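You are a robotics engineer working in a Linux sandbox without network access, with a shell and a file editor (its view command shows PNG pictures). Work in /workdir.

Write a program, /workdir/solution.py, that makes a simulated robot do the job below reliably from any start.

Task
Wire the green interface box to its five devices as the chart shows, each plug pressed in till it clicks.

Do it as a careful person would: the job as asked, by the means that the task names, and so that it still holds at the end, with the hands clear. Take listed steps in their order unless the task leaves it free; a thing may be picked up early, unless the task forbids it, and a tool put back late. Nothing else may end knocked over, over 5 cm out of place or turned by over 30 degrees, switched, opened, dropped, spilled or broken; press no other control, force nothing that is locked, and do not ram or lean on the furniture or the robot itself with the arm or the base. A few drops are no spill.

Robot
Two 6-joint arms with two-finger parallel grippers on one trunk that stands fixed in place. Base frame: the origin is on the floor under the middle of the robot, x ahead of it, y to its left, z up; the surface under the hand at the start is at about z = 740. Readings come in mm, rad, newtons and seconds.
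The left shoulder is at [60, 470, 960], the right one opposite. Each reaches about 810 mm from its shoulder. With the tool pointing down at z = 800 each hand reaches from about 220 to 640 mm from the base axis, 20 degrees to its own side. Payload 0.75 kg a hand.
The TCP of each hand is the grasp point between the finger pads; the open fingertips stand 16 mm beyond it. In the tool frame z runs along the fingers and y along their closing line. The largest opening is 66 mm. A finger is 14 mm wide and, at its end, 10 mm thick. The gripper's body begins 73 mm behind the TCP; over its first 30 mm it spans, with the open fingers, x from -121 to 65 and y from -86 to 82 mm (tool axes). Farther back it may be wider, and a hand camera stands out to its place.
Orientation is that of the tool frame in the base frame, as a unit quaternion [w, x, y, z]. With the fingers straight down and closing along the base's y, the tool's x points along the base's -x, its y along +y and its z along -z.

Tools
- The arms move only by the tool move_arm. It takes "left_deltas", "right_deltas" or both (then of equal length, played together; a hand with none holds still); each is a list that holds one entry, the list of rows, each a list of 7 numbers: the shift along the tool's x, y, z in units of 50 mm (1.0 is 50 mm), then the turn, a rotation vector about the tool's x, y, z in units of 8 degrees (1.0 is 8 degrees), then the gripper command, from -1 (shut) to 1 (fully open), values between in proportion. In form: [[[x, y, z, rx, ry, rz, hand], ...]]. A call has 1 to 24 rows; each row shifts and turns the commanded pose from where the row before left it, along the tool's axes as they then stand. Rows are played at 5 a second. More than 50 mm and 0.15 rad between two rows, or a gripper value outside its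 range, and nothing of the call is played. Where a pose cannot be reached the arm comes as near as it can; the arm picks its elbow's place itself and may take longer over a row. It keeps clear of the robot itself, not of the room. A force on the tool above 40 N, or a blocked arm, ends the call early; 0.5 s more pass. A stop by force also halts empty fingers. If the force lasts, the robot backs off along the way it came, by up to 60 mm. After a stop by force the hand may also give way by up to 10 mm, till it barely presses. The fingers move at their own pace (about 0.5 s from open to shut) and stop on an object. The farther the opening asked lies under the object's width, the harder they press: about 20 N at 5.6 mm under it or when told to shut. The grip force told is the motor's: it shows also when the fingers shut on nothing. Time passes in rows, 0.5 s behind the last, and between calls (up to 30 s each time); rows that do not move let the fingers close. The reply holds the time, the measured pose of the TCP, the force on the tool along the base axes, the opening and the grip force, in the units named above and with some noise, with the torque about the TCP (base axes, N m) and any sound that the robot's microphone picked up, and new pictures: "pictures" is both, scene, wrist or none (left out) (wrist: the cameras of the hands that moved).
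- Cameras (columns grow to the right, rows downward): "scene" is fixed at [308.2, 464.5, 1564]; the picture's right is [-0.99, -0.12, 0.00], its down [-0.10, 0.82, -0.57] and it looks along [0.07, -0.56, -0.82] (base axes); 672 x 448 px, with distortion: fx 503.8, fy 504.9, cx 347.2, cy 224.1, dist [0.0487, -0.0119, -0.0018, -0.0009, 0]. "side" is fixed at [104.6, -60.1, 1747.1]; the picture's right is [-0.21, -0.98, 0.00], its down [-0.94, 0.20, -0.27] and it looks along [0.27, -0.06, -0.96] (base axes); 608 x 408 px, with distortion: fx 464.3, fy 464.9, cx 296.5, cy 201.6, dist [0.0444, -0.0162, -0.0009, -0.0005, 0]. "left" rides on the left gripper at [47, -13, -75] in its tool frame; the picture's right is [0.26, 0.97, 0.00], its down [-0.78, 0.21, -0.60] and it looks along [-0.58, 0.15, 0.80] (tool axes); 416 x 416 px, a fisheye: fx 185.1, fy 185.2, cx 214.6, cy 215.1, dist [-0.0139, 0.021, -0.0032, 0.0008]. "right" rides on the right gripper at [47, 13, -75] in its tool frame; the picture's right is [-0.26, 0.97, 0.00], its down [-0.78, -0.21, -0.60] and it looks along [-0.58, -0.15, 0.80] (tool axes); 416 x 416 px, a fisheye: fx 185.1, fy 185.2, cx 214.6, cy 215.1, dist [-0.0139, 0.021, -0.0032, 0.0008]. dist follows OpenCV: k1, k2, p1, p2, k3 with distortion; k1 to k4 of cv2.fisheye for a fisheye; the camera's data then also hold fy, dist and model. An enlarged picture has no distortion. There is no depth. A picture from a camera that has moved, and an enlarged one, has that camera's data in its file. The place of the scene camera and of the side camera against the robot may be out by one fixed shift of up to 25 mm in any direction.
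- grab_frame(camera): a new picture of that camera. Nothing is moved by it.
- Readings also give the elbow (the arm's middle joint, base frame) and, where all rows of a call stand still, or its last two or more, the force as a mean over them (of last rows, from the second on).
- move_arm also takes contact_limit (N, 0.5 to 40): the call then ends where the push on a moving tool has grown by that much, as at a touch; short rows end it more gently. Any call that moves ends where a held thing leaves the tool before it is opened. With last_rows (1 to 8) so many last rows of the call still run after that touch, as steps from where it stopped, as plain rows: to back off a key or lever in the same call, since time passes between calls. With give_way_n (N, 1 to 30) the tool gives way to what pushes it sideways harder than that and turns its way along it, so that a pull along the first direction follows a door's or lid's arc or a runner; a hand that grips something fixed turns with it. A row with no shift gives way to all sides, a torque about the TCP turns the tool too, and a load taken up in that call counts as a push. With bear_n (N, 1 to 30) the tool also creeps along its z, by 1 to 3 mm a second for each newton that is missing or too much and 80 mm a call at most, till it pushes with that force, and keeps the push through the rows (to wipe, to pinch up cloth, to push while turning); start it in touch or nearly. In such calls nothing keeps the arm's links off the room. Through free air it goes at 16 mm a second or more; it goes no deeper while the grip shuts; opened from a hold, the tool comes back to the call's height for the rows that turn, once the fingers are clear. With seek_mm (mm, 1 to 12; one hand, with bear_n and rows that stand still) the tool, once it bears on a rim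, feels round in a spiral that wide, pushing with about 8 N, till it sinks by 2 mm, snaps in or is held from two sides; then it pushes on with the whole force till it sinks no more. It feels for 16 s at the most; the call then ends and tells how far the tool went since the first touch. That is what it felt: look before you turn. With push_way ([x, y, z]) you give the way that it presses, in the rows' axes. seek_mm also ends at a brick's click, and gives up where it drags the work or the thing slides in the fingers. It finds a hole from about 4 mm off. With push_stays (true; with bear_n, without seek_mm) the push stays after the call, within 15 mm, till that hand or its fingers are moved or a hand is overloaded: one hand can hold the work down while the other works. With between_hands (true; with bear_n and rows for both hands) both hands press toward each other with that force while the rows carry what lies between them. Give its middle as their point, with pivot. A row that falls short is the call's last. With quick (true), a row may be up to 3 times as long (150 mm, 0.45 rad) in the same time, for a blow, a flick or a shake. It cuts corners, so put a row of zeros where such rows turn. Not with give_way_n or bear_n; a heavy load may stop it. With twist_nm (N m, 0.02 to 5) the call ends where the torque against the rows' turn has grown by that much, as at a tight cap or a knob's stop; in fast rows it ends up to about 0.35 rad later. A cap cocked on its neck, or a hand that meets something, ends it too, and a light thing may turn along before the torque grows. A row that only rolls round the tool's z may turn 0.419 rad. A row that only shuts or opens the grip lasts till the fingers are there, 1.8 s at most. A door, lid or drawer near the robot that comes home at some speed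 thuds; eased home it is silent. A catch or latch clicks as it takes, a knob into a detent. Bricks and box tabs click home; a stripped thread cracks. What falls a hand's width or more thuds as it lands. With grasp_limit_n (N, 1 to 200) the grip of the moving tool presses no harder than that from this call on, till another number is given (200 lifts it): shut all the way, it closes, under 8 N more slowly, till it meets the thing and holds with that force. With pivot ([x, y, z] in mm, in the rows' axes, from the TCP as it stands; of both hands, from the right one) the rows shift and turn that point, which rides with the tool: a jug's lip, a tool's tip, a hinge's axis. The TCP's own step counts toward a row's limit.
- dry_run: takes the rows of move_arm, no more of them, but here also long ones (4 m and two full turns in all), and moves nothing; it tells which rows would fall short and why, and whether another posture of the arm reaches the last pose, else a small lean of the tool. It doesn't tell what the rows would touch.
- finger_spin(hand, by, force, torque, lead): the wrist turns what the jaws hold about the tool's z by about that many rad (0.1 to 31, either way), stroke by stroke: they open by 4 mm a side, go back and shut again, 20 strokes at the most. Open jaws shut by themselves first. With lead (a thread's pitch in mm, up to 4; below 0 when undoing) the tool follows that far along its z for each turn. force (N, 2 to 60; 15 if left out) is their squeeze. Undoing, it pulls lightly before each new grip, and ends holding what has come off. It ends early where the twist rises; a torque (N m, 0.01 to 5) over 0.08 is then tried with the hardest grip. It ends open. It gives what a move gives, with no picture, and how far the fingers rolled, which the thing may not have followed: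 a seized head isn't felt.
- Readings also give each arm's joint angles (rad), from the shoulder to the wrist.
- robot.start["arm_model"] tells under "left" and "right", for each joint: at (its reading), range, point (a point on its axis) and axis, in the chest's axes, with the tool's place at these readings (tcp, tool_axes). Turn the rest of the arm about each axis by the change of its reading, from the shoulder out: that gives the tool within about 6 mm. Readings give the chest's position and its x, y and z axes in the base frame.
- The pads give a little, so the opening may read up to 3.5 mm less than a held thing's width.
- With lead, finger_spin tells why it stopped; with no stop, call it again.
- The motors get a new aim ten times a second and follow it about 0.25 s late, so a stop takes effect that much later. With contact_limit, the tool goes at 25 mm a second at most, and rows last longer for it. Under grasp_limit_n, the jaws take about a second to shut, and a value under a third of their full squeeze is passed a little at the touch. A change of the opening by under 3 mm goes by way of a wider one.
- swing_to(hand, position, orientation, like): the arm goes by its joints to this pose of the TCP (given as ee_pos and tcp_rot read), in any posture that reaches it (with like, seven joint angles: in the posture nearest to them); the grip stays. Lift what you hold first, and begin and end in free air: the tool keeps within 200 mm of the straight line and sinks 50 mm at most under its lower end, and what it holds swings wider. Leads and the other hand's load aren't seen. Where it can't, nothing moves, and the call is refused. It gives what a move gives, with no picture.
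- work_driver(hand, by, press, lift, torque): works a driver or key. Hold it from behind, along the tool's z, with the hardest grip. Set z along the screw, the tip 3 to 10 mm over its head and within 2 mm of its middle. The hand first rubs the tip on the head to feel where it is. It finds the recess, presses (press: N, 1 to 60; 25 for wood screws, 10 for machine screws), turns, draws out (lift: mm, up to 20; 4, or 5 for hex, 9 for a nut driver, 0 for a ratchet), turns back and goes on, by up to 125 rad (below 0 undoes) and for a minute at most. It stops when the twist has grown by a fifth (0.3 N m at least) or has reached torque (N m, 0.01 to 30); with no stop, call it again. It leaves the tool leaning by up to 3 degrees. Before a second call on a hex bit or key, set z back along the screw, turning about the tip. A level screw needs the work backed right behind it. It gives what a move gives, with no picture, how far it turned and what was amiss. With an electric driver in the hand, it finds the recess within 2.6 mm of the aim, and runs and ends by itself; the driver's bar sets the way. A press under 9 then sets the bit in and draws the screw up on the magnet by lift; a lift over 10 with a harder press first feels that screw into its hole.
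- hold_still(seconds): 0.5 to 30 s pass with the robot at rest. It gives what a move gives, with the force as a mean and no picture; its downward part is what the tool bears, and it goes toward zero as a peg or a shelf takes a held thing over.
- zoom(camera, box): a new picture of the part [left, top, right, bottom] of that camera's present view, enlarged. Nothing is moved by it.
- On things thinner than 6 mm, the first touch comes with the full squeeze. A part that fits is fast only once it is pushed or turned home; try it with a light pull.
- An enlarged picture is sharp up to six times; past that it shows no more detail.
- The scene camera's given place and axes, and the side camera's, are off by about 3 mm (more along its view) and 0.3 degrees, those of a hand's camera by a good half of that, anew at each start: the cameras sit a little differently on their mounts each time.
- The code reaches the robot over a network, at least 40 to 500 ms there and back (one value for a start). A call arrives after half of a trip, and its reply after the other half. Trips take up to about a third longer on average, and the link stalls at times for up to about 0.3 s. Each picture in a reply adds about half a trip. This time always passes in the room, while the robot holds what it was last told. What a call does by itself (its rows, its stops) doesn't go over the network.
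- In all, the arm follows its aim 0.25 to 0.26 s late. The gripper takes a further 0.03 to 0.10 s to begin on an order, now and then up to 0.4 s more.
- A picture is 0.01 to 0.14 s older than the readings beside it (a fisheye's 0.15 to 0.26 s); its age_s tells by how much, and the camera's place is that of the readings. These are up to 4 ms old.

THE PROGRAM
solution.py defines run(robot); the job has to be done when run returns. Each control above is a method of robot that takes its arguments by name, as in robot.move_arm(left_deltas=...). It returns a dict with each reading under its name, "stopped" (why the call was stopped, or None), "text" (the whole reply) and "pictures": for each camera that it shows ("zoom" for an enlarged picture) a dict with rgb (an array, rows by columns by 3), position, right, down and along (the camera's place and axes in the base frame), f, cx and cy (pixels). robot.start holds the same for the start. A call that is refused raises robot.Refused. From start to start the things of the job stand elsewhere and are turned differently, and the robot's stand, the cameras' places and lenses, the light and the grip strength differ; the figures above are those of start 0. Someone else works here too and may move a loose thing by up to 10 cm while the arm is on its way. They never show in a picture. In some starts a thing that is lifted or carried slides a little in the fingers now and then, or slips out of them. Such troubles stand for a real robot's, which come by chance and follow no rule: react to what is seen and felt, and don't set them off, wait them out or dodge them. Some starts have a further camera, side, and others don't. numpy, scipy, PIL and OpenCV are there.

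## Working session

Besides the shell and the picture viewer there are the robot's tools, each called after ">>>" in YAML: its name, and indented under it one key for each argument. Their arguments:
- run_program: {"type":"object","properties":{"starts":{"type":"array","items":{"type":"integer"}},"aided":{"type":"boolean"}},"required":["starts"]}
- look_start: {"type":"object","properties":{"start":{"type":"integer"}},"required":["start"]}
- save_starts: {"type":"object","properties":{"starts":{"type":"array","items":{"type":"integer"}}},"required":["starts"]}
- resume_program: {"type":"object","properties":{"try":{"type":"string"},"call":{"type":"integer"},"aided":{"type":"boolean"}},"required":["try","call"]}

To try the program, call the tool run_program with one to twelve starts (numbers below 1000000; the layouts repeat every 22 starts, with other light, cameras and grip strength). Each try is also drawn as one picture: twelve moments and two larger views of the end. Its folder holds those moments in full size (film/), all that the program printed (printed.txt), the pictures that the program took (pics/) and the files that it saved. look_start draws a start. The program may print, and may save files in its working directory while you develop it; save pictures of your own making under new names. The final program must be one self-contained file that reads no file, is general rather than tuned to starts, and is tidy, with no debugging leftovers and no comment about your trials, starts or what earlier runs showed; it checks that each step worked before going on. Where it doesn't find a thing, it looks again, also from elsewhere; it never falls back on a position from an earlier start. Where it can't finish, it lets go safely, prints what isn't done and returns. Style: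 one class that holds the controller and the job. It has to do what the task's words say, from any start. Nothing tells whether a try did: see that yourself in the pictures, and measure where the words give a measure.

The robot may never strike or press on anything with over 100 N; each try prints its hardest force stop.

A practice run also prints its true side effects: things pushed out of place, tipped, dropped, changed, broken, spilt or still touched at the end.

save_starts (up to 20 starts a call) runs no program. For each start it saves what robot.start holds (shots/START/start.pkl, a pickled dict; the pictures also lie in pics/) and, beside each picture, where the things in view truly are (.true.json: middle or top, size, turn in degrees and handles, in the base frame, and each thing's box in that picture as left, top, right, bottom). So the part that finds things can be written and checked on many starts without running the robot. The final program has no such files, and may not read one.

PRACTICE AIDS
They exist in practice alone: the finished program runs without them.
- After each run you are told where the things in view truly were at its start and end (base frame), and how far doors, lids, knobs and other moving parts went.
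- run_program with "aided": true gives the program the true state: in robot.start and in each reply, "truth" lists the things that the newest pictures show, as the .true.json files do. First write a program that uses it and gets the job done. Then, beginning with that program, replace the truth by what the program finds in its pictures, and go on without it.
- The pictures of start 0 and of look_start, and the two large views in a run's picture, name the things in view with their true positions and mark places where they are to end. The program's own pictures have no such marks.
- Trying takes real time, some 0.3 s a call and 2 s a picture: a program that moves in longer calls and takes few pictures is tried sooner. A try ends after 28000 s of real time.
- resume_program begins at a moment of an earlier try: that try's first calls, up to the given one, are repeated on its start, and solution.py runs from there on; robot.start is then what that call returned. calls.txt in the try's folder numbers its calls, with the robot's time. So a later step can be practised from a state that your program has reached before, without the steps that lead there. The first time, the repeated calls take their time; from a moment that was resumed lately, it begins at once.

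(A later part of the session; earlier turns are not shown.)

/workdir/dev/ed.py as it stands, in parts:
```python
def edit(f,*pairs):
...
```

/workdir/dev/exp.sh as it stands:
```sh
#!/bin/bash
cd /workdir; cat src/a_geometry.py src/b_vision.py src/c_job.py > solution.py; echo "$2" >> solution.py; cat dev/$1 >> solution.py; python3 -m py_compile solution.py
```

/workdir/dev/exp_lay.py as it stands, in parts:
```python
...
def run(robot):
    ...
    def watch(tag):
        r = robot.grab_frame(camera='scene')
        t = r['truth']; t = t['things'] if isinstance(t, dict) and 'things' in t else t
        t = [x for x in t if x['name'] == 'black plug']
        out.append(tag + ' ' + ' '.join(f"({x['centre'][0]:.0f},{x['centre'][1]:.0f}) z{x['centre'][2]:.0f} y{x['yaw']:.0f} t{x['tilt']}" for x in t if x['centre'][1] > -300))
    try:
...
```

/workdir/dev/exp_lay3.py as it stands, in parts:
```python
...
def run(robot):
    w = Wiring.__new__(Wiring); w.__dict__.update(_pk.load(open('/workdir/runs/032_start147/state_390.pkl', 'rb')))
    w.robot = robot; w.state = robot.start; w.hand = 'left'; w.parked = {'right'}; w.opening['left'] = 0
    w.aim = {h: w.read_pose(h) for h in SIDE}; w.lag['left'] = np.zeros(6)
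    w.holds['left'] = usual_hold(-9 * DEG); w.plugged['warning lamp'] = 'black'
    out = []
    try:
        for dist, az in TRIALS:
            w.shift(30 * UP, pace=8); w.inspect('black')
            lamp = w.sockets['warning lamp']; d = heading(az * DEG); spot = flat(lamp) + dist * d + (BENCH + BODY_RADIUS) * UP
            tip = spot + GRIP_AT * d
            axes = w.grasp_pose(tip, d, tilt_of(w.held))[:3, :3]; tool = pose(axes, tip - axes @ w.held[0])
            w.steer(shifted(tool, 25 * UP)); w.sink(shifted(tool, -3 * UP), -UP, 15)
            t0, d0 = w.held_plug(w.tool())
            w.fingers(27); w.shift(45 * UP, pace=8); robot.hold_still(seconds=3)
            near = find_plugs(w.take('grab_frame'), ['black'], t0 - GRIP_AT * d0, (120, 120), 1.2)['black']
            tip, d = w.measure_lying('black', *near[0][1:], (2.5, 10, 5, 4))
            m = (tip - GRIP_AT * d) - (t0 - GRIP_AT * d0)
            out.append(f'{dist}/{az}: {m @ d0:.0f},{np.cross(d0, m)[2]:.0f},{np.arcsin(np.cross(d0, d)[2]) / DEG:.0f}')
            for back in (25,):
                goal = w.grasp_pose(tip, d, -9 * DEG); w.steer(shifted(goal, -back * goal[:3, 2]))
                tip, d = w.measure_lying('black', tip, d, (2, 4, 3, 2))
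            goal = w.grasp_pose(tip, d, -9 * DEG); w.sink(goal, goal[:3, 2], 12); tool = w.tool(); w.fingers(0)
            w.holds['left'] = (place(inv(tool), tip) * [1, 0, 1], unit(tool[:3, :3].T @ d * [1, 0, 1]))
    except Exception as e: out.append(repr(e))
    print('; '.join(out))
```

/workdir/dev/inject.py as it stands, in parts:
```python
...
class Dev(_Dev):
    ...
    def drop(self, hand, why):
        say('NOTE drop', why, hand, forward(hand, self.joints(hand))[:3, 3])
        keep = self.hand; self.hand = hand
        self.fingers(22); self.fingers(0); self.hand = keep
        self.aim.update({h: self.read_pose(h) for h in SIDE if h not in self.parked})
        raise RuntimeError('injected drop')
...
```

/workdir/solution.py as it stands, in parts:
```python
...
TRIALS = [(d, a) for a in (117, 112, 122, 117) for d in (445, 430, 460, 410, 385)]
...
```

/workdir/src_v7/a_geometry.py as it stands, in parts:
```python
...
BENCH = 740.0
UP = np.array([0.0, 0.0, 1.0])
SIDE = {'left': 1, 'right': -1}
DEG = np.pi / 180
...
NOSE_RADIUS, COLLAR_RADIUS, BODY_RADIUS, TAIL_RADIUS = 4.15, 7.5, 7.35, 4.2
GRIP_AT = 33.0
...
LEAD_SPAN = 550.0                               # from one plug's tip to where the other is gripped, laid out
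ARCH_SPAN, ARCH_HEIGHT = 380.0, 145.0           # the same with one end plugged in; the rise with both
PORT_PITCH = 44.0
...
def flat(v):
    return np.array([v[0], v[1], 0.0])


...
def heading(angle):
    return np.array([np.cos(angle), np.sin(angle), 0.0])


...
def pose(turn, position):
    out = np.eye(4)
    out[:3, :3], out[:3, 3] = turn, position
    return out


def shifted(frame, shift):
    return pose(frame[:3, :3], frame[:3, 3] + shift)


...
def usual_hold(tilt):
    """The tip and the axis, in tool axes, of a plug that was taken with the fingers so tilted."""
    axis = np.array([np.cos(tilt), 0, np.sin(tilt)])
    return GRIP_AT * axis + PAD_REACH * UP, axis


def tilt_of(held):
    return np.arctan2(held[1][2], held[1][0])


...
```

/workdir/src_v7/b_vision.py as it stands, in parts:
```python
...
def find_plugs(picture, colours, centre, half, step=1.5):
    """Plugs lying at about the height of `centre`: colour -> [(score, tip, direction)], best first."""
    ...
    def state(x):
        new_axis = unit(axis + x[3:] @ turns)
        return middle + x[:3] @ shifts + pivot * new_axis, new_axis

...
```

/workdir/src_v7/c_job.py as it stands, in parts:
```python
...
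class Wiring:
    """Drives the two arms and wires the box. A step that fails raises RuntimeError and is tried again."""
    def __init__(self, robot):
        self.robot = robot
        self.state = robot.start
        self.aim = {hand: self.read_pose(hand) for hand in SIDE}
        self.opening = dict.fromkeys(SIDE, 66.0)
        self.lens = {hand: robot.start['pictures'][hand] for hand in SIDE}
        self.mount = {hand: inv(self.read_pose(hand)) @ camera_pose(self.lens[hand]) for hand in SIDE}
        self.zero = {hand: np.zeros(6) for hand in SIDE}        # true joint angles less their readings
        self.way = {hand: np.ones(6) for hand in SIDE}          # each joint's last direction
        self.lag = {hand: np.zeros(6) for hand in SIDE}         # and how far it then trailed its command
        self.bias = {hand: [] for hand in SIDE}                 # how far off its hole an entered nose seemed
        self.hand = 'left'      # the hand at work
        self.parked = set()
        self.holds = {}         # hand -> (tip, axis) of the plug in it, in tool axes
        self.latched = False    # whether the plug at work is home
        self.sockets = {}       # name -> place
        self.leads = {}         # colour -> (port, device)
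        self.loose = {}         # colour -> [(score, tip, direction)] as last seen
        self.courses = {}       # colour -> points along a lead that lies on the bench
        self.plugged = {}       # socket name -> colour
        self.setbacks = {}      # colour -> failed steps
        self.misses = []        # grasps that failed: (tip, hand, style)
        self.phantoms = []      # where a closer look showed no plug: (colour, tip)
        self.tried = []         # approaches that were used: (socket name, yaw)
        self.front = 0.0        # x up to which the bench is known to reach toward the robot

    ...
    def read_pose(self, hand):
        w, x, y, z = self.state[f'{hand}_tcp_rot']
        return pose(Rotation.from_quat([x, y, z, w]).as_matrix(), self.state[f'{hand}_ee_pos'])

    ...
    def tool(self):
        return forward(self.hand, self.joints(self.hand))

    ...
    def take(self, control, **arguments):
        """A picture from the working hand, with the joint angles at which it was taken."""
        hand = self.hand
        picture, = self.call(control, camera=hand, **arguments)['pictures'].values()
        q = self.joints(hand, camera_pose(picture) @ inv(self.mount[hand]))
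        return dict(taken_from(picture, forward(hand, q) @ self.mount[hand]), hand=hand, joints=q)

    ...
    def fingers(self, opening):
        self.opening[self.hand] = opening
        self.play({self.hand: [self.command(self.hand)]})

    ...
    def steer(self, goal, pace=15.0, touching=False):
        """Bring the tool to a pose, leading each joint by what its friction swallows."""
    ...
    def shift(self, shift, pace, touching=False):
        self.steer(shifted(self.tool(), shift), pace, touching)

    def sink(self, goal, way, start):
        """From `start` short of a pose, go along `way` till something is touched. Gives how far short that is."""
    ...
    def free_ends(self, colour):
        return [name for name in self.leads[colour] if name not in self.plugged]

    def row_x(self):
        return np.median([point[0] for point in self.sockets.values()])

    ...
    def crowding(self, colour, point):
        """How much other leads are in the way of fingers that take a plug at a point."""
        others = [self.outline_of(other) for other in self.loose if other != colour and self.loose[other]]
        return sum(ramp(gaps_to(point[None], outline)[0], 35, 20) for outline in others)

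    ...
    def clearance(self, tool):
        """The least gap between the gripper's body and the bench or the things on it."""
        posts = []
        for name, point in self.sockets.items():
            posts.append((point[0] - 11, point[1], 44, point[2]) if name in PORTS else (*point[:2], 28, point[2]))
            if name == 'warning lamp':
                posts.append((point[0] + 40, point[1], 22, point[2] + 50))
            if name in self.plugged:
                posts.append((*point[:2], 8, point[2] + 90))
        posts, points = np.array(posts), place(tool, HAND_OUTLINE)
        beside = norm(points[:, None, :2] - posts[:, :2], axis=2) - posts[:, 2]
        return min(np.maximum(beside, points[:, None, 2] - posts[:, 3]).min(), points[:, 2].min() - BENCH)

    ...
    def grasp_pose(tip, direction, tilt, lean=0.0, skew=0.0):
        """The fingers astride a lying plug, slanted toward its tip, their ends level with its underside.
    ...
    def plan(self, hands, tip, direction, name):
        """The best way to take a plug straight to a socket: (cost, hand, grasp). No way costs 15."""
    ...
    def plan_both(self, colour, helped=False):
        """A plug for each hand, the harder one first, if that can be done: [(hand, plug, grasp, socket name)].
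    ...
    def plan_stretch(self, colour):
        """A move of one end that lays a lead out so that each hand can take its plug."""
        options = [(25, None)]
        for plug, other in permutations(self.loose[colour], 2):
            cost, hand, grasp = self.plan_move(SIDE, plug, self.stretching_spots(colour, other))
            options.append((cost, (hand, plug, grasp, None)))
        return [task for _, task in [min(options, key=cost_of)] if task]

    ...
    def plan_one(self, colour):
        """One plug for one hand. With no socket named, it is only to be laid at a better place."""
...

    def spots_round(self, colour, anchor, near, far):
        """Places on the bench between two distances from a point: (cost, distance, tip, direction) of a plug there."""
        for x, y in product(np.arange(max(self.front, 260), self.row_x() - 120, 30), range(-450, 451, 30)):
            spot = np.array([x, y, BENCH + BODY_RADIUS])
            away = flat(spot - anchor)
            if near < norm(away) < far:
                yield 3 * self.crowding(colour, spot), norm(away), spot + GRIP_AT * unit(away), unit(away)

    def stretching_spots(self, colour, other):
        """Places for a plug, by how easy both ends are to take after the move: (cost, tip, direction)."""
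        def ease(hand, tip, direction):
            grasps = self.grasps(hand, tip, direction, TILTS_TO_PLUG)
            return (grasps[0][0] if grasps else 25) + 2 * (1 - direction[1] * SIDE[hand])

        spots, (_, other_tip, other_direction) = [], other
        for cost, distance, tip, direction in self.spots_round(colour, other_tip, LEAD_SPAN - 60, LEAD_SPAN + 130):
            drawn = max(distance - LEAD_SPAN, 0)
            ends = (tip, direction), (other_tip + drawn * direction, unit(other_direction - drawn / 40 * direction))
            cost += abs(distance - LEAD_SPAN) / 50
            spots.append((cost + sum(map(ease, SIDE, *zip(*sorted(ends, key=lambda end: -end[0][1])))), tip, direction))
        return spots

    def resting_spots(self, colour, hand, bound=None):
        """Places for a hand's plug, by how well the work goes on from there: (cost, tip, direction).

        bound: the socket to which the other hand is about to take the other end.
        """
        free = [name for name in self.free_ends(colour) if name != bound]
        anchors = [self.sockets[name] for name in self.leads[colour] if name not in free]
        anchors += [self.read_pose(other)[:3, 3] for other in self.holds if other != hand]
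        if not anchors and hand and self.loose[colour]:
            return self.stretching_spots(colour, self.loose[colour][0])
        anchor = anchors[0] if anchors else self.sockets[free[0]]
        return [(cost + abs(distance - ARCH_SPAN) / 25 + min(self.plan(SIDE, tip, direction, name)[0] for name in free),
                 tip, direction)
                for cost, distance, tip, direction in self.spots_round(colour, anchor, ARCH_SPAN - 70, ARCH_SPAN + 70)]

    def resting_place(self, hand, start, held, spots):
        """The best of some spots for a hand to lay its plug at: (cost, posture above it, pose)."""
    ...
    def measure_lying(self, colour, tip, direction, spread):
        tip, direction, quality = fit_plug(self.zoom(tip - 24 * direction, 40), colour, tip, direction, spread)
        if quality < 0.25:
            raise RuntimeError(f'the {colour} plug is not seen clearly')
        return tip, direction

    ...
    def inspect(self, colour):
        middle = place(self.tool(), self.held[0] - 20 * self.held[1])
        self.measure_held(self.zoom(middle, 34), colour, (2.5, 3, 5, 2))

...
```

>>> resume_program:
  try: "031_start147"
  call: 547

```text
start 147: the program ran to its end; ended at 1644 s after 576 calls; force stops 0; side effects: none; picture: runs/040_start147/film.png
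truly, at the start (base frame, mm): yellow lead middle [364.0, 1.0, 743.0]; yellow plug middle [359.0, 261.0, 747.0], turned -179.0 degrees; yellow plug middle [370.0, -258.0, 747.0], turned 3.0 degrees; blue lead middle [444.0, -66.0, 743.0]; blue plug middle [441.0, 194.0, 747.0], turned 2.0 degrees; blue plug middle [448.0, -325.0, 747.0], turned 2.0 degrees; green lead middle [325.0, -193.0, 743.0]; green plug middle [261.0, 57.0, 747.0], turned 8.0 degrees; green plug middle [379.0, -444.0, 747.0], turned 9.0 degrees; red lead middle [397.0, -74.0, 743.0]; red plug middle [391.0, 185.0, 747.0], turned 10.0 degrees; red plug middle [404.0, -334.0, 747.0], turned 2.0 degrees; black lead middle [303.0, -37.0, 745.0]; black plug middle [267.0, 217.0, 747.0], turned -160.0 degrees; black plug middle [309.0, -295.0, 747.0], turned 5.0 degrees
truly, at the end (base frame, mm): yellow lead middle [693.0, 49.0, 817.0]; yellow plug middle [918.0, 70.0, 747.0], turned -94.0 degrees; yellow plug middle [553.0, -36.0, 814.0], turned -164.0 degrees; blue lead middle [627.0, 49.0, 811.0]; blue plug middle [566.0, 245.0, 752.0], turned -144.0 degrees; blue plug middle [553.0, -80.0, 814.0], turned -175.0 degrees; green lead middle [320.0, -200.0, 743.0]; green plug middle [241.0, 47.0, 748.0], turned 26.0 degrees; green plug middle [377.0, -452.0, 748.0], turned 152.0 degrees; red lead middle [584.0, -155.0, 915.0]; red plug middle [554.0, 8.0, 814.0], turned -12.0 degrees; red plug middle [544.0, -305.0, 806.0], turned 164.0 degrees; black lead middle [487.0, -219.0, 788.0]; black plug middle [402.0, 16.0, 748.0], turned 23.0 degrees; black plug middle [535.0, -415.0, 791.0], turned -129.0 degrees; red scrap tray middle [344.0, -690.0, 754.0], turned -90.0 degrees
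445/117: -2,3,8; 430/117: -0,0,2; 460/117: -18,1,9; 410/117: 10,-2,20; 385/117: 18,9,22; 445/112: -0,1,8; 430/112: 1,-0,2; 460/112: -16,4,1; 410/112: 12,-2,14; 385/112: 17,10,14; 445/122: -1,-2,7; 430/122: 0,-1,3; 460/122: -18,-0,2; 410/122: 5,-4,16; 385/122: 13,8,22; 445/117: -0,2,7; 430/117: -0,-0,1; 460/117: -19,4,1; 410/117: 14,-3,21; RuntimeError('the black plug is not seen clearly')
```

```bash
cd /workdir/dev; python3 t16.py | cut -c1-150 | sed -n 6,15p
```

```text
-50 -150 ge:l wr:lr fh:lr p1:lr p2:r p3:r p4:r p5:r cr:r wp:r []
-50 -100 ge:l wr:l fh:lr p1:lr p2:lr p3:r p4:r p5:r cr:r wp:r []
-50 0 ge:l wr:l fh:l p1:lr p2:lr p3:lr p4:lr p5:r cr:r wp:r []
-50 100 ge:l wr:l fh:l p1:l p2:l p3:lr p4:lr p5:lr cr:r wp:r []
-50 150 ge:l wr:l fh:l p1:l p2:l p3:l p4:lr p5:lr cr:lr wp:r []
0 -150 ge:l wr:l fh:lr p1:r p2:r p3:r p4:r p5:r cr:r wp:r []
0 -100 ge:l wr:l fh:lr p1:lr p2:r p3:r p4:r p5:r cr:r wp:r []
0 0 ge:l wr:l fh:l p1:lr p2:lr p3:lr p4:lr p5:r cr:r wp:r []
0 100 ge:l wr:l fh:l p1:l p2:l p3:lr p4:lr p5:lr cr:r wp:r []
0 150 ge:l wr:l fh:l p1:l p2:l p3:l p4:lr p5:lr cr:r wp:r []
```

```bash
cd /workdir; cat dev/ed.py; grep -n "ARCH_SPAN\|LEAD_SPAN" src/*.py; cat > /tmp/e1.py <<'E'
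import sys; sys.path.append('/workdir/dev')
from ed import edit
edit('a_geometry.py', "ARCH_SPAN, ARCH_HEIGHT = 380.0, 145.0           # the same with one end plugged in; the rise with both",
 "ARCH_SPAN = 433.0                               # the same with one end plugged in; laid shorter, the plug springs off\n"
 "ARCH_HEIGHT = 145.0                             # the rise of a lead with both ends plugged in")
edit('c_job.py',
 ('    def spots_round(self', '    def stretching_spots('),
 '''    def spots_round(self, colour, anchor, distances):
        """Places on the bench at some distances from a point: (cost, distance, tip, direction) of a plug there."""
        for distance, direction in product(distances, map(heading, np.arange(0, 360, 3) * DEG)):
            spot = flat(anchor) + distance * direction + (BENCH + BODY_RADIUS) * UP
            if max(self.front, 260) < spot[0] < self.row_x() - 130 and abs(spot[1]) < 450:
                yield 3 * self.crowding(colour, spot), distance, spot + GRIP_AT * direction, direction

''',
 "self.spots_round(colour, other_tip, LEAD_SPAN - 60, LEAD_SPAN + 130):",
 "self.spots_round(colour, other_tip, LEAD_SPAN + np.arange(-50, 130, 25)):",
 "abs(distance - ARCH_SPAN) / 25 + min(", "(ARCH_SPAN - distance) / 10 + min(",
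 "self.spots_round(colour, anchor, ARCH_SPAN - 70, ARCH_SPAN + 70)]", "self.spots_round(colour, anchor, ARCH_SPAN - np.arange(0, 130, 25))]")
E
python3 /tmp/e1.py; diff src/c_job.py src_v7/c_job.py
```

```text
def edit(f,*pairs):
    f='/workdir/src/'+f; s=open(f).read()
    for a,b in zip(pairs[::2],pairs[1::2]):
        if isinstance(a,tuple):
            i=s.index(a[0]); j=s.index(a[1],i+1); s=s[:i]+b+s[j:]
        else:
            assert s.count(a)==1,(s.count(a),a); s=s.replace(a,b)
    open(f,'w').write(s)
src/a_geometry.py:49:LEAD_SPAN = 550.0                               # from one plug's tip to where the other is gripped, laid out
src/a_geometry.py:50:ARCH_SPAN, ARCH_HEIGHT = 380.0, 145.0           # the same with one end plugged in; the rise with both
src/c_job.py:573:        for cost, distance, tip, direction in self.spots_round(colour, other_tip, LEAD_SPAN - 60, LEAD_SPAN + 130):
src/c_job.py:574:            drawn = max(distance - LEAD_SPAN, 0)
src/c_job.py:576:            cost += abs(distance - LEAD_SPAN) / 50
src/c_job.py:591:        return [(cost + abs(distance - ARCH_SPAN) / 25 + min(self.plan(SIDE, tip, direction, name)[0] for name in free),
src/c_job.py:593:                for cost, distance, tip, direction in self.spots_round(colour, anchor, ARCH_SPAN - 70, ARCH_SPAN + 70)]
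558,563c558,564
<     def spots_round(self, colour, anchor, distances):
<         """Places on the bench at some distances from a point: (cost, distance, tip, direction) of a plug there."""
<         for distance, direction in product(distances, map(heading, np.arange(0, 360, 3) * DEG)):
<             spot = flat(anchor) + distance * direction + (BENCH + BODY_RADIUS) * UP
<             if max(self.front, 260) < spot[0] < self.row_x() - 130 and abs(spot[1]) < 450:
<                 yield 3 * self.crowding(colour, spot), distance, spot + GRIP_AT * direction, direction
---
>     def spots_round(self, colour, anchor, near, far):
>         """Places on the bench between two distances from a point: (cost, distance, tip, direction) of a plug there."""
>         for x, y in product(np.arange(max(self.front, 260), self.row_x() - 120, 30), range(-450, 451, 30)):
>             spot = np.array([x, y, BENCH + BODY_RADIUS])
>             away = flat(spot - anchor)
>             if near < norm(away) < far:
>                 yield 3 * self.crowding(colour, spot), norm(away), spot + GRIP_AT * unit(away), unit(away)
572c573
<         for cost, distance, tip, direction in self.spots_round(colour, other_tip, LEAD_SPAN + np.arange(-50, 130, 25)):
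---
>         for cost, distance, tip, direction in self.spots_round(colour, other_tip, LEAD_SPAN - 60, LEAD_SPAN + 130):
590c591
<         return [(cost + (ARCH_SPAN - distance) / 10 + min(self.plan(SIDE, tip, direction, name)[0] for name in free),
---
>         return [(cost + abs(distance - ARCH_SPAN) / 25 + min(self.plan(SIDE, tip, direction, name)[0] for name in free),
592c593
<                 for cost, distance, tip, direction in self.spots_round(colour, anchor, ARCH_SPAN - np.arange(0, 130, 25))]
---
>                 for cost, distance, tip, direction in self.spots_round(colour, anchor, ARCH_SPAN - 70, ARCH_SPAN + 70)]
```

```bash
cd /workdir/dev; cat > t22.py <<'E'
import sys,pickle,glob,re,time,numpy as np
from multiprocessing import Pool
def load(d):
    G={}; exec(''.join(open(f'/workdir/{d}/{f}.py').read() for f in ('a_geometry','b_vision','c_job')),G); return G
OLD,NEW=load('src_v7'),load('src')
def one(a):
    d,n,colour=a
    log=pickle.load(open(d+'/log.pkl','rb')); c=next(x for x in log if x[0]=='courses' and x[1]>n)
    out=f"{d.split('start')[1]}({int(d.split('start')[1])%22}) {colour}"
    for G in (OLD,NEW):
        w=G['Wiring'].__new__(G['Wiring']); w.__dict__.update(pickle.load(open(f'{d}/state_{n}.pkl','rb'))); w.courses,w.loose=c[2],{k:list(v) for k,v in c[3].items()}
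        t=time.time(); tasks=w.plan_both(colour,helped=True) or w.plan_stretch(colour) or w.plan_one(colour); out+=' |'
        for hand,plug,grasp,name in tasks:
            if name: continue
            bound=next((x[3] for x in tasks if x[3]),None)
            w.loose[colour]=[p for p in w.loose[colour] if not any(p is x[1] for x in tasks)]
            held=G['usual_hold'](grasp[1][0]); cost,above,tool=w.resting_place(hand,grasp[2],held,w.resting_spots(colour,hand,bound))
            if tool is None: out+=' NONE'; continue
            tip=G['place'](tool,held[0]); dr=tool[:3,:3]@held[1]; g=tip-33*dr
            an=w.sockets[bound] if bound else (w.loose[colour][0][1] if w.loose[colour] else g)
            out+=f' {hand[0]} t{grasp[1][0]*57.3:.0f} ({g[0]:.0f},{g[1]:.0f}) d{np.linalg.norm((g-an)[:2]):.0f} wall{w.sockets["port 3"][0]-55-g[0]:.0f}'
            if bound:
                w.plugged[bound]=colour; p=w.plan(G['SIDE'],tip,dr,w.free_ends(colour)[0]); out+=f' {p[1][0]}{p[0]:.1f} {np.round(np.array(p[2][1])*57.3).astype(int)}' if p[1] else ' NOPLAN'
        out+=f' {time.time()-t:.0f}s'
    return out
jobs=[]
for d in sorted(sum((glob.glob(f'/workdir/runs/{a}*') for a in sys.argv[1:]),[])):
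    n=col=None; fresh=True
    for l in open(d+'/dev.txt'):
        t=l.split()
        if len(t)>1 and t[1]=='CONNECT': n=int(t[0]); fresh=True
        if len(t)>2 and t[1]=='LEAD': col=t[2]
        if len(t)>1 and t[1]=='LAY' and fresh: jobs.append((d,n,col)); fresh=False
with Pool(4) as p: print('\n'.join(p.map(one,jobs)))
E
nproc; python3 t22.py 028 029 026_start85 026_start86 025_start75 025_start71
```

```text
2
71(5) black | l t-18 (343,-90) d404 wall107 r2.3 [21  0  0] 21s | l t-9 (353,-55) d433 wall97 r2.3 [21  0  0] 29s
71(5) blue | 1s | 1s
75(9) green | 1s | 1s
75(9) black | l t-9 (290,-90) d429 wall165 r1.9 [27  0  0] 25s | l t-9 (294,-83) d433 wall161 r1.9 [27  0  0] 36s
85(19) yellow | r t-27 (362,120) d379 wall142 l2.0 [27  0  0] 33s | r t-9 (362,60) d433 wall142 l2.0 [27  0  0] 52s
86(20) black | l t0 (364,-30) d379 wall136 r2.0 [27  0  0] 35s | l t9 (354,25) d433 wall146 r2.0 [27  0  0] 56s
110(0) black | l t-27 (387,-120) d380 wall121 r2.1 [27  0  0] 30s | l t-18 (367,-70) d433 wall140 r1.9 [27  0  0] 44s
112(2) black | l t-27 (356,-120) d394 wall147 r2.0 [27  0  0] 34s | l t-18 (365,-72) d433 wall138 r1.9 [27  0  0] 63s
113(3) black | l t0 (350,-30) d386 wall152 r2.0 [27  0  0] 31s | l t9 (360,28) d433 wall143 r2.0 [27  0  0] 66s
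115(5) black | l t-9 (373,-60) d423 wall77 r2.3 [21  0  0] 19s | l t-9 (352,-55) d433 wall99 r2.3 [21  0  0] 29s
119(9) green | 1s | 1s
119(9) black | l t-9 (290,-90) d429 wall166 r1.9 [27  0  0] 25s | l t-9 (296,-82) d433 wall160 r1.9 [27  0  0] 42s
121(11) black | l t-9 (380,-60) d388 wall124 r1.9 [27  0  0] 34s | l t0 (364,-18) d433 wall140 r1.9 [27  0  0] 67s
185227(9) black | l t-9 (290,-90) d428 wall168 r1.9 [27  0  0] 25s | l t-9 (298,-80) d433 wall160 r1.9 [27  0  0] 36s
248143(5) green | 1s | 1s
248143(5) black | l t-9 (372,-60) d422 wall78 r2.3 [21  0  0] 19s | l t-9 (351,-54) d433 wall99 r2.3 [21  0  0] 34s
390288(8) black | r t-9 (343,-210) d621 wall167 108s | r t-9 (332,-211) d625 wall178 69s
63815(15) black | l t-9 (352,-60) d404 wall149 r1.9 [27  0  0] 12s | l t0 (358,-25) d433 wall144 r1.9 [27  0  0] 21s
63815(15) black | 1s | 1s
693346(16) black | l t0 (350,-30) d386 wall157 r2.0 [27  0  0] 32s | l t9 (366,31) d433 wall141 r2.0 [27  0  0] 50s
920091(7) black | l t-9 (427,-0) d387 wall81 r2.5 [27 -8  0] 34s | l t9 (325,5) d433 wall184 r2.0 [27  0  0] 42s
957701(19) yellow | r t-27 (360,120) d378 wall141 l2.0 [27  0  0] 17s | r t-9 (362,57) d433 wall138 l1.9 [27  0  0] 26s
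```

```bash
cd /workdir; sed -i 's/np.arange(0, 360, 3) \* DEG/np.arange(0, 360, 4) * DEG/; s/ARCH_SPAN - np.arange(0, 130, 25))\]/ARCH_SPAN - np.arange(0, 130, 40))]/' src/c_job.py
cat > dev/exp_wall.py <<'E'

import pickle as _pk
np.set_printoptions(precision=0, suppress=True, linewidth=200)
def run(robot):
    w = Wiring.__new__(Wiring); w.__dict__.update(_pk.load(open('/workdir/runs/032_start147/state_390.pkl', 'rb')))
    w.robot = robot; w.state = robot.start; w.hand = 'left'; w.parked = {'right'}; w.opening['left'] = 0
    w.aim = {h: w.read_pose(h) for h in SIDE}; w.lag['left'] = np.zeros(6)
    w.holds['left'] = usual_hold(-9 * DEG); w.plugged['warning lamp'] = 'black'
    out = []; n = [0]
    def watch(tag):
        r = robot.grab_frame(camera='left'); cv2.imwrite(f'w_{n[0]}.png', r['pictures']['left']['rgb'][:, :, ::-1]); n[0] += 1
        t = r['truth']; t = t['things'] if isinstance(t, dict) and 'things' in t else t
        t = [x for x in t if x['name'] == 'black plug' and x['centre'][1] > -300]
        out.append(f"{tag} tcp{w.tool()[:3,3]} F{np.array(w.state['left_contact_force'])} " + ' '.join(f"({x['centre'][0]:.0f},{x['centre'][1]:.0f}) z{x['centre'][2]:.0f} y{x['yaw']:.0f}" for x in t))
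    try:
        w.shift(40 * UP, pace=8); w.inspect('black')
        wall = w.sockets['port 2'][0] - 55; out.append(f'wall {wall:.0f}')
        d = heading(95 * DEG); spot = np.array([wall - 13, 10, BENCH + 30]); tip = spot + GRIP_AT * d
        axes = w.grasp_pose(tip, d, tilt_of(w.held), lean=-25 * DEG)[:3, :3]; tool = pose(axes, tip - axes @ w.held[0])
        w.steer(shifted(tool, [-30, 0, 40])); w.steer(shifted(tool, [-15, 0, 0])); w.steer(tool, pace=5); watch('held')
        w.opening['left'] = 20; w.fingers(20); w.holds.pop('left'); w.shift(np.array([-15, 0, 50]), pace=8); w.fingers(27); watch('dropped')
        _pk.dump({k: v for k, v in w.__dict__.items() if k != 'robot'}, open('state.pkl', 'wb'))
    except Exception as e: out.append(repr(e))
    print('\n'.join(out))
E
dev/exp.sh exp_wall.py ""
```

```text
(no output)
```

>>> resume_program:
  try: "031_start147"
  call: 547
  aided: true

```text
start 147: the program ran to its end; ended at 798 s after 10 calls; force stops 0; side effects: none; picture: runs/041_start147/film.png
truly, at the start (base frame, mm): yellow lead middle [364.0, 1.0, 743.0]; yellow plug middle [359.0, 261.0, 747.0], turned -179.0 degrees; yellow plug middle [370.0, -258.0, 747.0], turned 3.0 degrees; blue lead middle [444.0, -66.0, 743.0]; blue plug middle [441.0, 194.0, 747.0], turned 2.0 degrees; blue plug middle [448.0, -325.0, 747.0], turned 2.0 degrees; green lead middle [325.0, -193.0, 743.0]; green plug middle [261.0, 57.0, 747.0], turned 8.0 degrees; green plug middle [379.0, -444.0, 747.0], turned 9.0 degrees; red lead middle [397.0, -74.0, 743.0]; red plug middle [391.0, 185.0, 747.0], turned 10.0 degrees; red plug middle [404.0, -334.0, 747.0], turned 2.0 degrees; black lead middle [303.0, -37.0, 745.0]; black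 plug middle [267.0, 217.0, 747.0], turned -160.0 degrees; black plug middle [309.0, -295.0, 747.0], turned 5.0 degrees
truly, at the end (base frame, mm): yellow lead middle [693.0, 49.0, 817.0]; yellow plug middle [918.0, 70.0, 747.0], turned -94.0 degrees; yellow plug middle [553.0, -36.0, 814.0], turned -164.0 degrees; blue lead middle [627.0, 49.0, 811.0]; blue plug middle [566.0, 245.0, 752.0], turned -144.0 degrees; blue plug middle [553.0, -80.0, 814.0], turned -175.0 degrees; green lead middle [324.0, -193.0, 744.0]; green plug middle [259.0, 57.0, 748.0], turned 8.0 degrees; green plug middle [378.0, -446.0, 748.0], turned -174.0 degrees; red lead middle [584.0, -155.0, 915.0]; red plug middle [554.0, 8.0, 814.0], turned -12.0 degrees; red plug middle [544.0, -305.0, 806.0], turned 164.0 degrees; black lead middle [505.0, -220.0, 794.0]; black plug middle [488.0, 25.0, 748.0], turned -3.0 degrees; black plug middle [535.0, -415.0, 791.0], turned -129.0 degrees; red scrap tray middle [344.0, -690.0, 754.0], turned -90.0 degrees
wall 502
held tcp[481.   9. 781.] F[-16.  18.   6.] (481,16) z770 y7
dropped tcp[467.  10. 827.] F[-6.  8.  0.] (488,25) z748 y-3
```

```bash
cd /workdir/runs/041_start147; python3 - <<'E'
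import cv2,numpy as np
top=[cv2.resize(cv2.imread(f'w_{i}.png')[40:340,60:360],None,fx=1.8,fy=1.8,interpolation=cv2.INTER_CUBIC) for i in range(2)]
cv2.imwrite('/workdir/out/a.png',np.hstack(top))
E
tail -2 calls.txt
```

```text
556 797.4 s move_arm
557 797.6 s grab_frame
```

View /workdir/out/a.png

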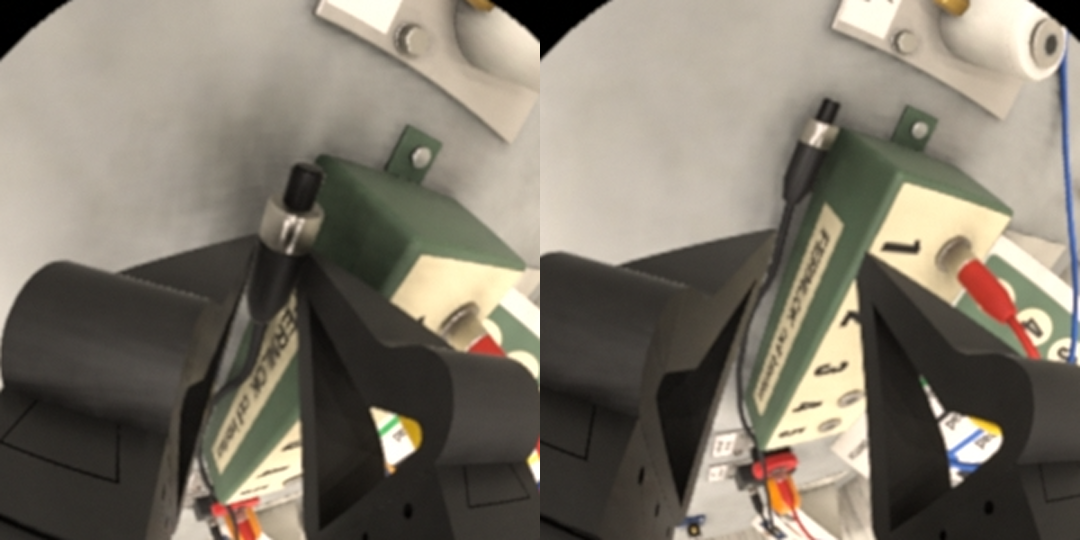

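```bash
cd /workdir; python3 - <<'E'
s=open('dev/exp_wall.py').read()
a=s.index("    try:\n"); 
s=s[:a]+'''    def drop(y):
        w.shift(np.array([-20, 0, 40]), pace=8); w.inspect('black'); wall = w.sockets['port 2'][0] - 55
        d = heading(92 * DEG); spot = np.array([wall - 13, y, BENCH + 28]); tip = spot + GRIP_AT * d
        axes = w.grasp_pose(tip, d, tilt_of(w.held), lean=-25 * DEG)[:3, :3]; tool = pose(axes, tip - axes @ w.held[0])
        w.steer(shifted(tool, [-30, 0, 40])); w.steer(shifted(tool, [-15, 0, 0])); w.steer(tool, pace=5)
        w.fingers(20); w.holds.pop('left'); w.shift(np.array([-15, 0, 40]), pace=8); w.fingers(24); watch('dropped')
        return tip - 20 * UP, d
    try:
        tip, d = drop(10)
        for tilt, lean, beyond in TRIALS:
            near = find_plugs(w.take('grab_frame'), ['black'], tip - GRIP_AT * d, (80, 80), 1.2)['black']
            out.append(f'--{tilt},{lean},{beyond} found ' + ' '.join(f'{p[0]:.2f}{p[1][:2]}' for p in near[:2]))
            tip, d = w.measure_lying('black', *near[0][1:], (2.5, 10, 5, 4))
            for back in (35, 12):
                axes = w.grasp_pose(tip, d, tilt * DEG, -lean * DEG)[:3, :3]
                inward = np.cross(d, UP); side = np.sign(axes[:, 1] @ inward)
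                edge = np.array([0, side * w.opening['left'] / 2, 16])
                goal = pose(axes, tip - GRIP_AT * d + beyond * inward - 4 * UP - axes @ edge)
                w.steer(shifted(goal, -back * axes[:, 2] + 8 * UP))
                tip, d = w.measure_lying('black', tip, d, (2, 4, 3, 2))
            short = w.sink(goal, -UP, 16); watch(f'short{short:.1f}')
            if DRAG: w.shift(-DRAG * inward, pace=4, touching=True); watch('dragged')
            tool = w.tool(); w.fingers(0); watch(f"shut{w.state['left_gripper_width']}")
            if 12 < w.state['left_gripper_width'] < 16:
                w.holds['left'] = usual_hold(tilt * DEG); w.shift(np.array([-10, 0, 10]), pace=8)
                tip, d = drop(10); 
            else:
                w.fingers(24); w.shift(np.array([-15, 0, 50]), pace=8); watch('left')
    except Exception as e: out.append(repr(e))
    print('\\n'.join(out))
'''
open('dev/exp_wall2.py','w').write(s)
E
dev/exp.sh exp_wall2.py "DRAG = 0; TRIALS = [(0, 24, 6), (18, 22, 6), (27, 20, 6), (27, 28, 6)]"
```

```text
(no output)
```

>>> resume_program:
  try: "031_start147"
  call: 547
  aided: true

```text
start 147: the program ran to its end; ended at 870 s after 53 calls; force stops 0; side effects: none; picture: runs/042_start147/film.png
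truly, at the start (base frame, mm): yellow lead middle [364.0, 1.0, 743.0]; yellow plug middle [359.0, 261.0, 747.0], turned -179.0 degrees; yellow plug middle [370.0, -258.0, 747.0], turned 3.0 degrees; blue lead middle [444.0, -66.0, 743.0]; blue plug middle [441.0, 194.0, 747.0], turned 2.0 degrees; blue plug middle [448.0, -325.0, 747.0], turned 2.0 degrees; green lead middle [325.0, -193.0, 743.0]; green plug middle [261.0, 57.0, 747.0], turned 8.0 degrees; green plug middle [379.0, -444.0, 747.0], turned 9.0 degrees; red lead middle [397.0, -74.0, 743.0]; red plug middle [391.0, 185.0, 747.0], turned 10.0 degrees; red plug middle [404.0, -334.0, 747.0], turned 2.0 degrees; black lead middle [303.0, -37.0, 745.0]; black plug middle [267.0, 217.0, 747.0], turned -160.0 degrees; black plug middle [309.0, -295.0, 747.0], turned 5.0 degrees
truly, at the end (base frame, mm): yellow lead middle [693.0, 49.0, 817.0]; yellow plug middle [918.0, 70.0, 747.0], turned -94.0 degrees; yellow plug middle [553.0, -36.0, 814.0], turned -164.0 degrees; blue lead middle [627.0, 49.0, 811.0]; blue plug middle [566.0, 245.0, 752.0], turned -144.0 degrees; blue plug middle [553.0, -80.0, 814.0], turned -175.0 degrees; green lead middle [324.0, -193.0, 744.0]; green plug middle [259.0, 57.0, 748.0], turned 8.0 degrees; green plug middle [378.0, -446.0, 748.0], turned -174.0 degrees; red lead middle [584.0, -155.0, 915.0]; red plug middle [554.0, 8.0, 814.0], turned -12.0 degrees; red plug middle [544.0, -305.0, 806.0], turned 164.0 degrees; black lead middle [504.0, -221.0, 794.0]; black plug middle [481.0, 23.0, 747.0], turned -3.0 degrees; black plug middle [535.0, -415.0, 791.0], turned -129.0 degrees; red scrap tray middle [344.0, -690.0, 754.0], turned -90.0 degrees
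dropped tcp[467.  11. 814.] F[-1.  2.  2.] (479,23) z748 y-2
--0,24,6 found 0.32[483.  49.] 0.17[555.  62.]
short11.2 tcp[471.  16. 764.] F[ 0. -1.  2.] (479,23) z748 y-2
shut0.0 tcp[473.  14. 769.] F[-3.  4.  2.] (481,23) z747 y-3
left tcp[456.  15. 815.] F[  9. -12.  -5.] (481,23) z747 y-3
--18,22,6 found 0.39[482.  47.] 0.27[481.  19.]
short229.1 tcp[445.  41. 982.] F[-3.  4. -5.] (481,23) z747 y-3
shut0.2 tcp[446.  40. 983.] F[  6. -10.   0.] (481,23) z747 y-3
left tcp[ 424.   52. 1033.] F[ 12. -19.   6.] (481,23) z747 y-3
--27,20,6 found 0.21[547.  -3.] 0.20[557.  62.]
RuntimeError('the black plug is not seen clearly')
```

```bash
cd /workdir; python3 - <<'E'
s=open('dev/exp_wall2.py').read()
s=s.replace("            for back in (35, 12):","            w.fingers(OPEN)\n            for back in (35, 12):")
s=s.replace("            tool = w.tool(); w.fingers(0)","            tool = w.tool(); w.fingers(0)")
open('dev/exp_wall2.py','w').write(s)
E
dev/exp.sh exp_wall2.py "OPEN = 18; DRAG = 35; TRIALS = [(0, 20, 6), (-9, 20, 6), (0, 16, 6), (0, 24, 6)]"
```

```text
(no output)
```

>>> resume_program:
  try: "031_start147"
  call: 547
  aided: true

```text
start 147: the program ran to its end; ended at 839 s after 40 calls; force stops 0; side effects: none; picture: runs/043_start147/film.png
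truly, at the start (base frame, mm): yellow lead middle [364.0, 1.0, 743.0]; yellow plug middle [359.0, 261.0, 747.0], turned -179.0 degrees; yellow plug middle [370.0, -258.0, 747.0], turned 3.0 degrees; blue lead middle [444.0, -66.0, 743.0]; blue plug middle [441.0, 194.0, 747.0], turned 2.0 degrees; blue plug middle [448.0, -325.0, 747.0], turned 2.0 degrees; green lead middle [325.0, -193.0, 743.0]; green plug middle [261.0, 57.0, 747.0], turned 8.0 degrees; green plug middle [379.0, -444.0, 747.0], turned 9.0 degrees; red lead middle [397.0, -74.0, 743.0]; red plug middle [391.0, 185.0, 747.0], turned 10.0 degrees; red plug middle [404.0, -334.0, 747.0], turned 2.0 degrees; black lead middle [303.0, -37.0, 745.0]; black plug middle [267.0, 217.0, 747.0], turned -160.0 degrees; black plug middle [309.0, -295.0, 747.0], turned 5.0 degrees
truly, at the end (base frame, mm): yellow lead middle [693.0, 49.0, 817.0]; yellow plug middle [918.0, 70.0, 747.0], turned -94.0 degrees; yellow plug middle [553.0, -36.0, 814.0], turned -164.0 degrees; blue lead middle [627.0, 49.0, 811.0]; blue plug middle [566.0, 245.0, 752.0], turned -144.0 degrees; blue plug middle [553.0, -80.0, 814.0], turned -175.0 degrees; green lead middle [324.0, -193.0, 744.0]; green plug middle [259.0, 57.0, 748.0], turned 8.0 degrees; green plug middle [378.0, -446.0, 748.0], turned -174.0 degrees; red lead middle [584.0, -155.0, 915.0]; red plug middle [554.0, 8.0, 814.0], turned -12.0 degrees; red plug middle [544.0, -305.0, 806.0], turned 164.0 degrees; black lead middle [506.0, -220.0, 793.0]; black plug middle [484.0, 25.0, 748.0], turned 2.0 degrees; black plug middle [535.0, -415.0, 791.0], turned -129.0 degrees; red scrap tray middle [344.0, -690.0, 754.0], turned -90.0 degrees
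dropped tcp[467.  10. 815.] F[0. 1. 2.] (481,22) z748 y0
--0,20,6 found 0.17[483.  44.] 0.16[555.  62.]
short7.7 tcp[477.  13. 763.] F[-7. 11. -0.] (480,22) z747 y0
dragged tcp[443.  11. 763.] F[ 11. -15.  -6.] (443,22) z747 y10
shut13.3 tcp[442.  11. 763.] F[ 10. -14.  -1.] (444,21) z748 y4
dropped tcp[469.   5. 818.] F[ 5. -6. -0.] (484,25) z748 y2
---9,20,6 found 0.18[555.  62.] 0.17[568. -23.]
RuntimeError('the black plug is not seen clearly')
```

```bash
cd /workdir; grep -n "^def " src/b_vision.py; awk '/^def plug_marks|^def plug_outline|^def fit_plug|^def find_plugs/,/^$/' src/b_vision.py | head -5; sed -n '/^def find_plugs/,/^def trace_lead/p' src/b_vision.py
```

```text
3:def project(picture, points):
19:def camera_pose(picture):
24:def taken_from(picture, camera):
29:def sample(image, pixels):
35:def inside(picture, pixels):
40:def onto_level(eye, point, height):
45:def view_of(picture, points):
52:def top_view(picture, centre, half, step):
59:def grey_of(pixels):
66:def colour_maps(image, grey):
79:def peaks(score, apart, least):
85:def round_about(image, radius, count=8):
91:def ring_map(image, seen):
100:def find_sockets(picture, centre, half):
132:def find_socket_again(picture, name, row, plugged):
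163:def port_row(rings, score):
179:def find_plugs(picture, colours, centre, half, step=1.5):
220:def trace_lead(pictures, colour, start, end, reach):
244:def gaps_to(points, others):
249:def read_chart(picture, centre):
283:def seen_from(axis, toward):
289:def arc(centre, front, side, radius, turns, tint):
295:def plug_outline(tip, axis, eye, colour):
319:def ring_outline(centre, normal, eye):
328:def behind_plug(points, eye, tip, axis):
339:def edge_strength(picture, pixels, normals, tints, blur):
354:def linearised(picture, outline, x):
364:def rough_fits(picture, outline, spread, keep=4):
386:def refined_fit(picture, outline, x, spread):
408:def fit_shape(picture, shape, point, axis, spread, pivot=0.0, visible=None):
436:def fit_plug(picture, colour, tip, axis, spread, visible=None):
440:def fit_ring(picture, centre, normal, spread, visible=None):
def find_plugs(picture, colours, centre, half, step=1.5):
    """Plugs lying at about the height of `centre`: colour -> [(score, tip, direction)], best first."""
    points, image, seen = top_view(picture, centre, half, step)
    found = {colour: [] for colour in colours}
    if seen.sum() < 500:
def find_plugs(picture, colours, centre, half, step=1.5):
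    """Plugs lying at about the height of `centre`: colour -> [(score, tip, direction)], best first."""
    points, image, seen = top_view(picture, centre, half, step)
    found = {colour: [] for colour in colours}
    if seen.sum() < 500:
        return found
    maps = colour_maps(image, grey_of(image[seen]))
    maps['yellow'] = np.maximum(maps['yellow'], 0.7 * maps['orange'])
    pad = int(45 / step)
    turns = np.arange(0, 360, 7.5) * DEG
    cos, sin = np.cos(turns) / step, np.sin(turns) / step

    def padded(values):
        return np.pad(cv2.GaussianBlur((values * seen).astype(np.float32), (0, 0), 1.2 / step), pad)

    def at(values, spots):
        return np.mean([values[pad + rows[:, None] + np.rint(s * cos - t * sin).astype(int),
                               pad + columns[:, None] + np.rint(s * sin + t * cos).astype(int)] for s, t in spots], 0)

    dark = padded(maps['dark'])
    for colour in colours:
        body, other = padded(maps[colour]), padded(1 - maps[colour])
        rows, columns = np.nonzero(cv2.blur(maps[colour] * seen, (int(12 / step),) * 2) > 0.6)
        if not len(rows):
            continue
        collar = [(16, -3), (16, 0), (16, 3)]
        score = (at(body, [(s, t) for s in (-9, -3, 3, 8) for t in (-4.5, 0, 4.5)])
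                 * np.minimum(*(at(other, [(s, t) for s in (-12, -4, 4, 11)]) for t in (12, -12)))
                 * at(other, collar) * (1 - 0.5 * at(dark, collar))
                 * (0.25 + 0.75 * at(dark, [(25, 0), (27, 0), (29, 0)]))
                 * (1 - 0.6 * at(dark, [(39, 0), (28, 10), (28, -10)]))
                 * (0.5 + 0.5 * at(body, [(-15, 0), (-24, 0)])))
        best = score.max(1)
        while best.max() > 0.15 and len(found[colour]) < 4:
            i = best.argmax()
            direction = heading(turns[score[i].argmax()])
            found[colour].append((float(best[i]), points[rows[i], columns[i]] + 32.5 * direction, direction))
            best[np.hypot(rows - rows[i], columns - columns[i]) * step < 25] = 0
    return found


def trace_lead(pictures, colour, start, end, reach):
```

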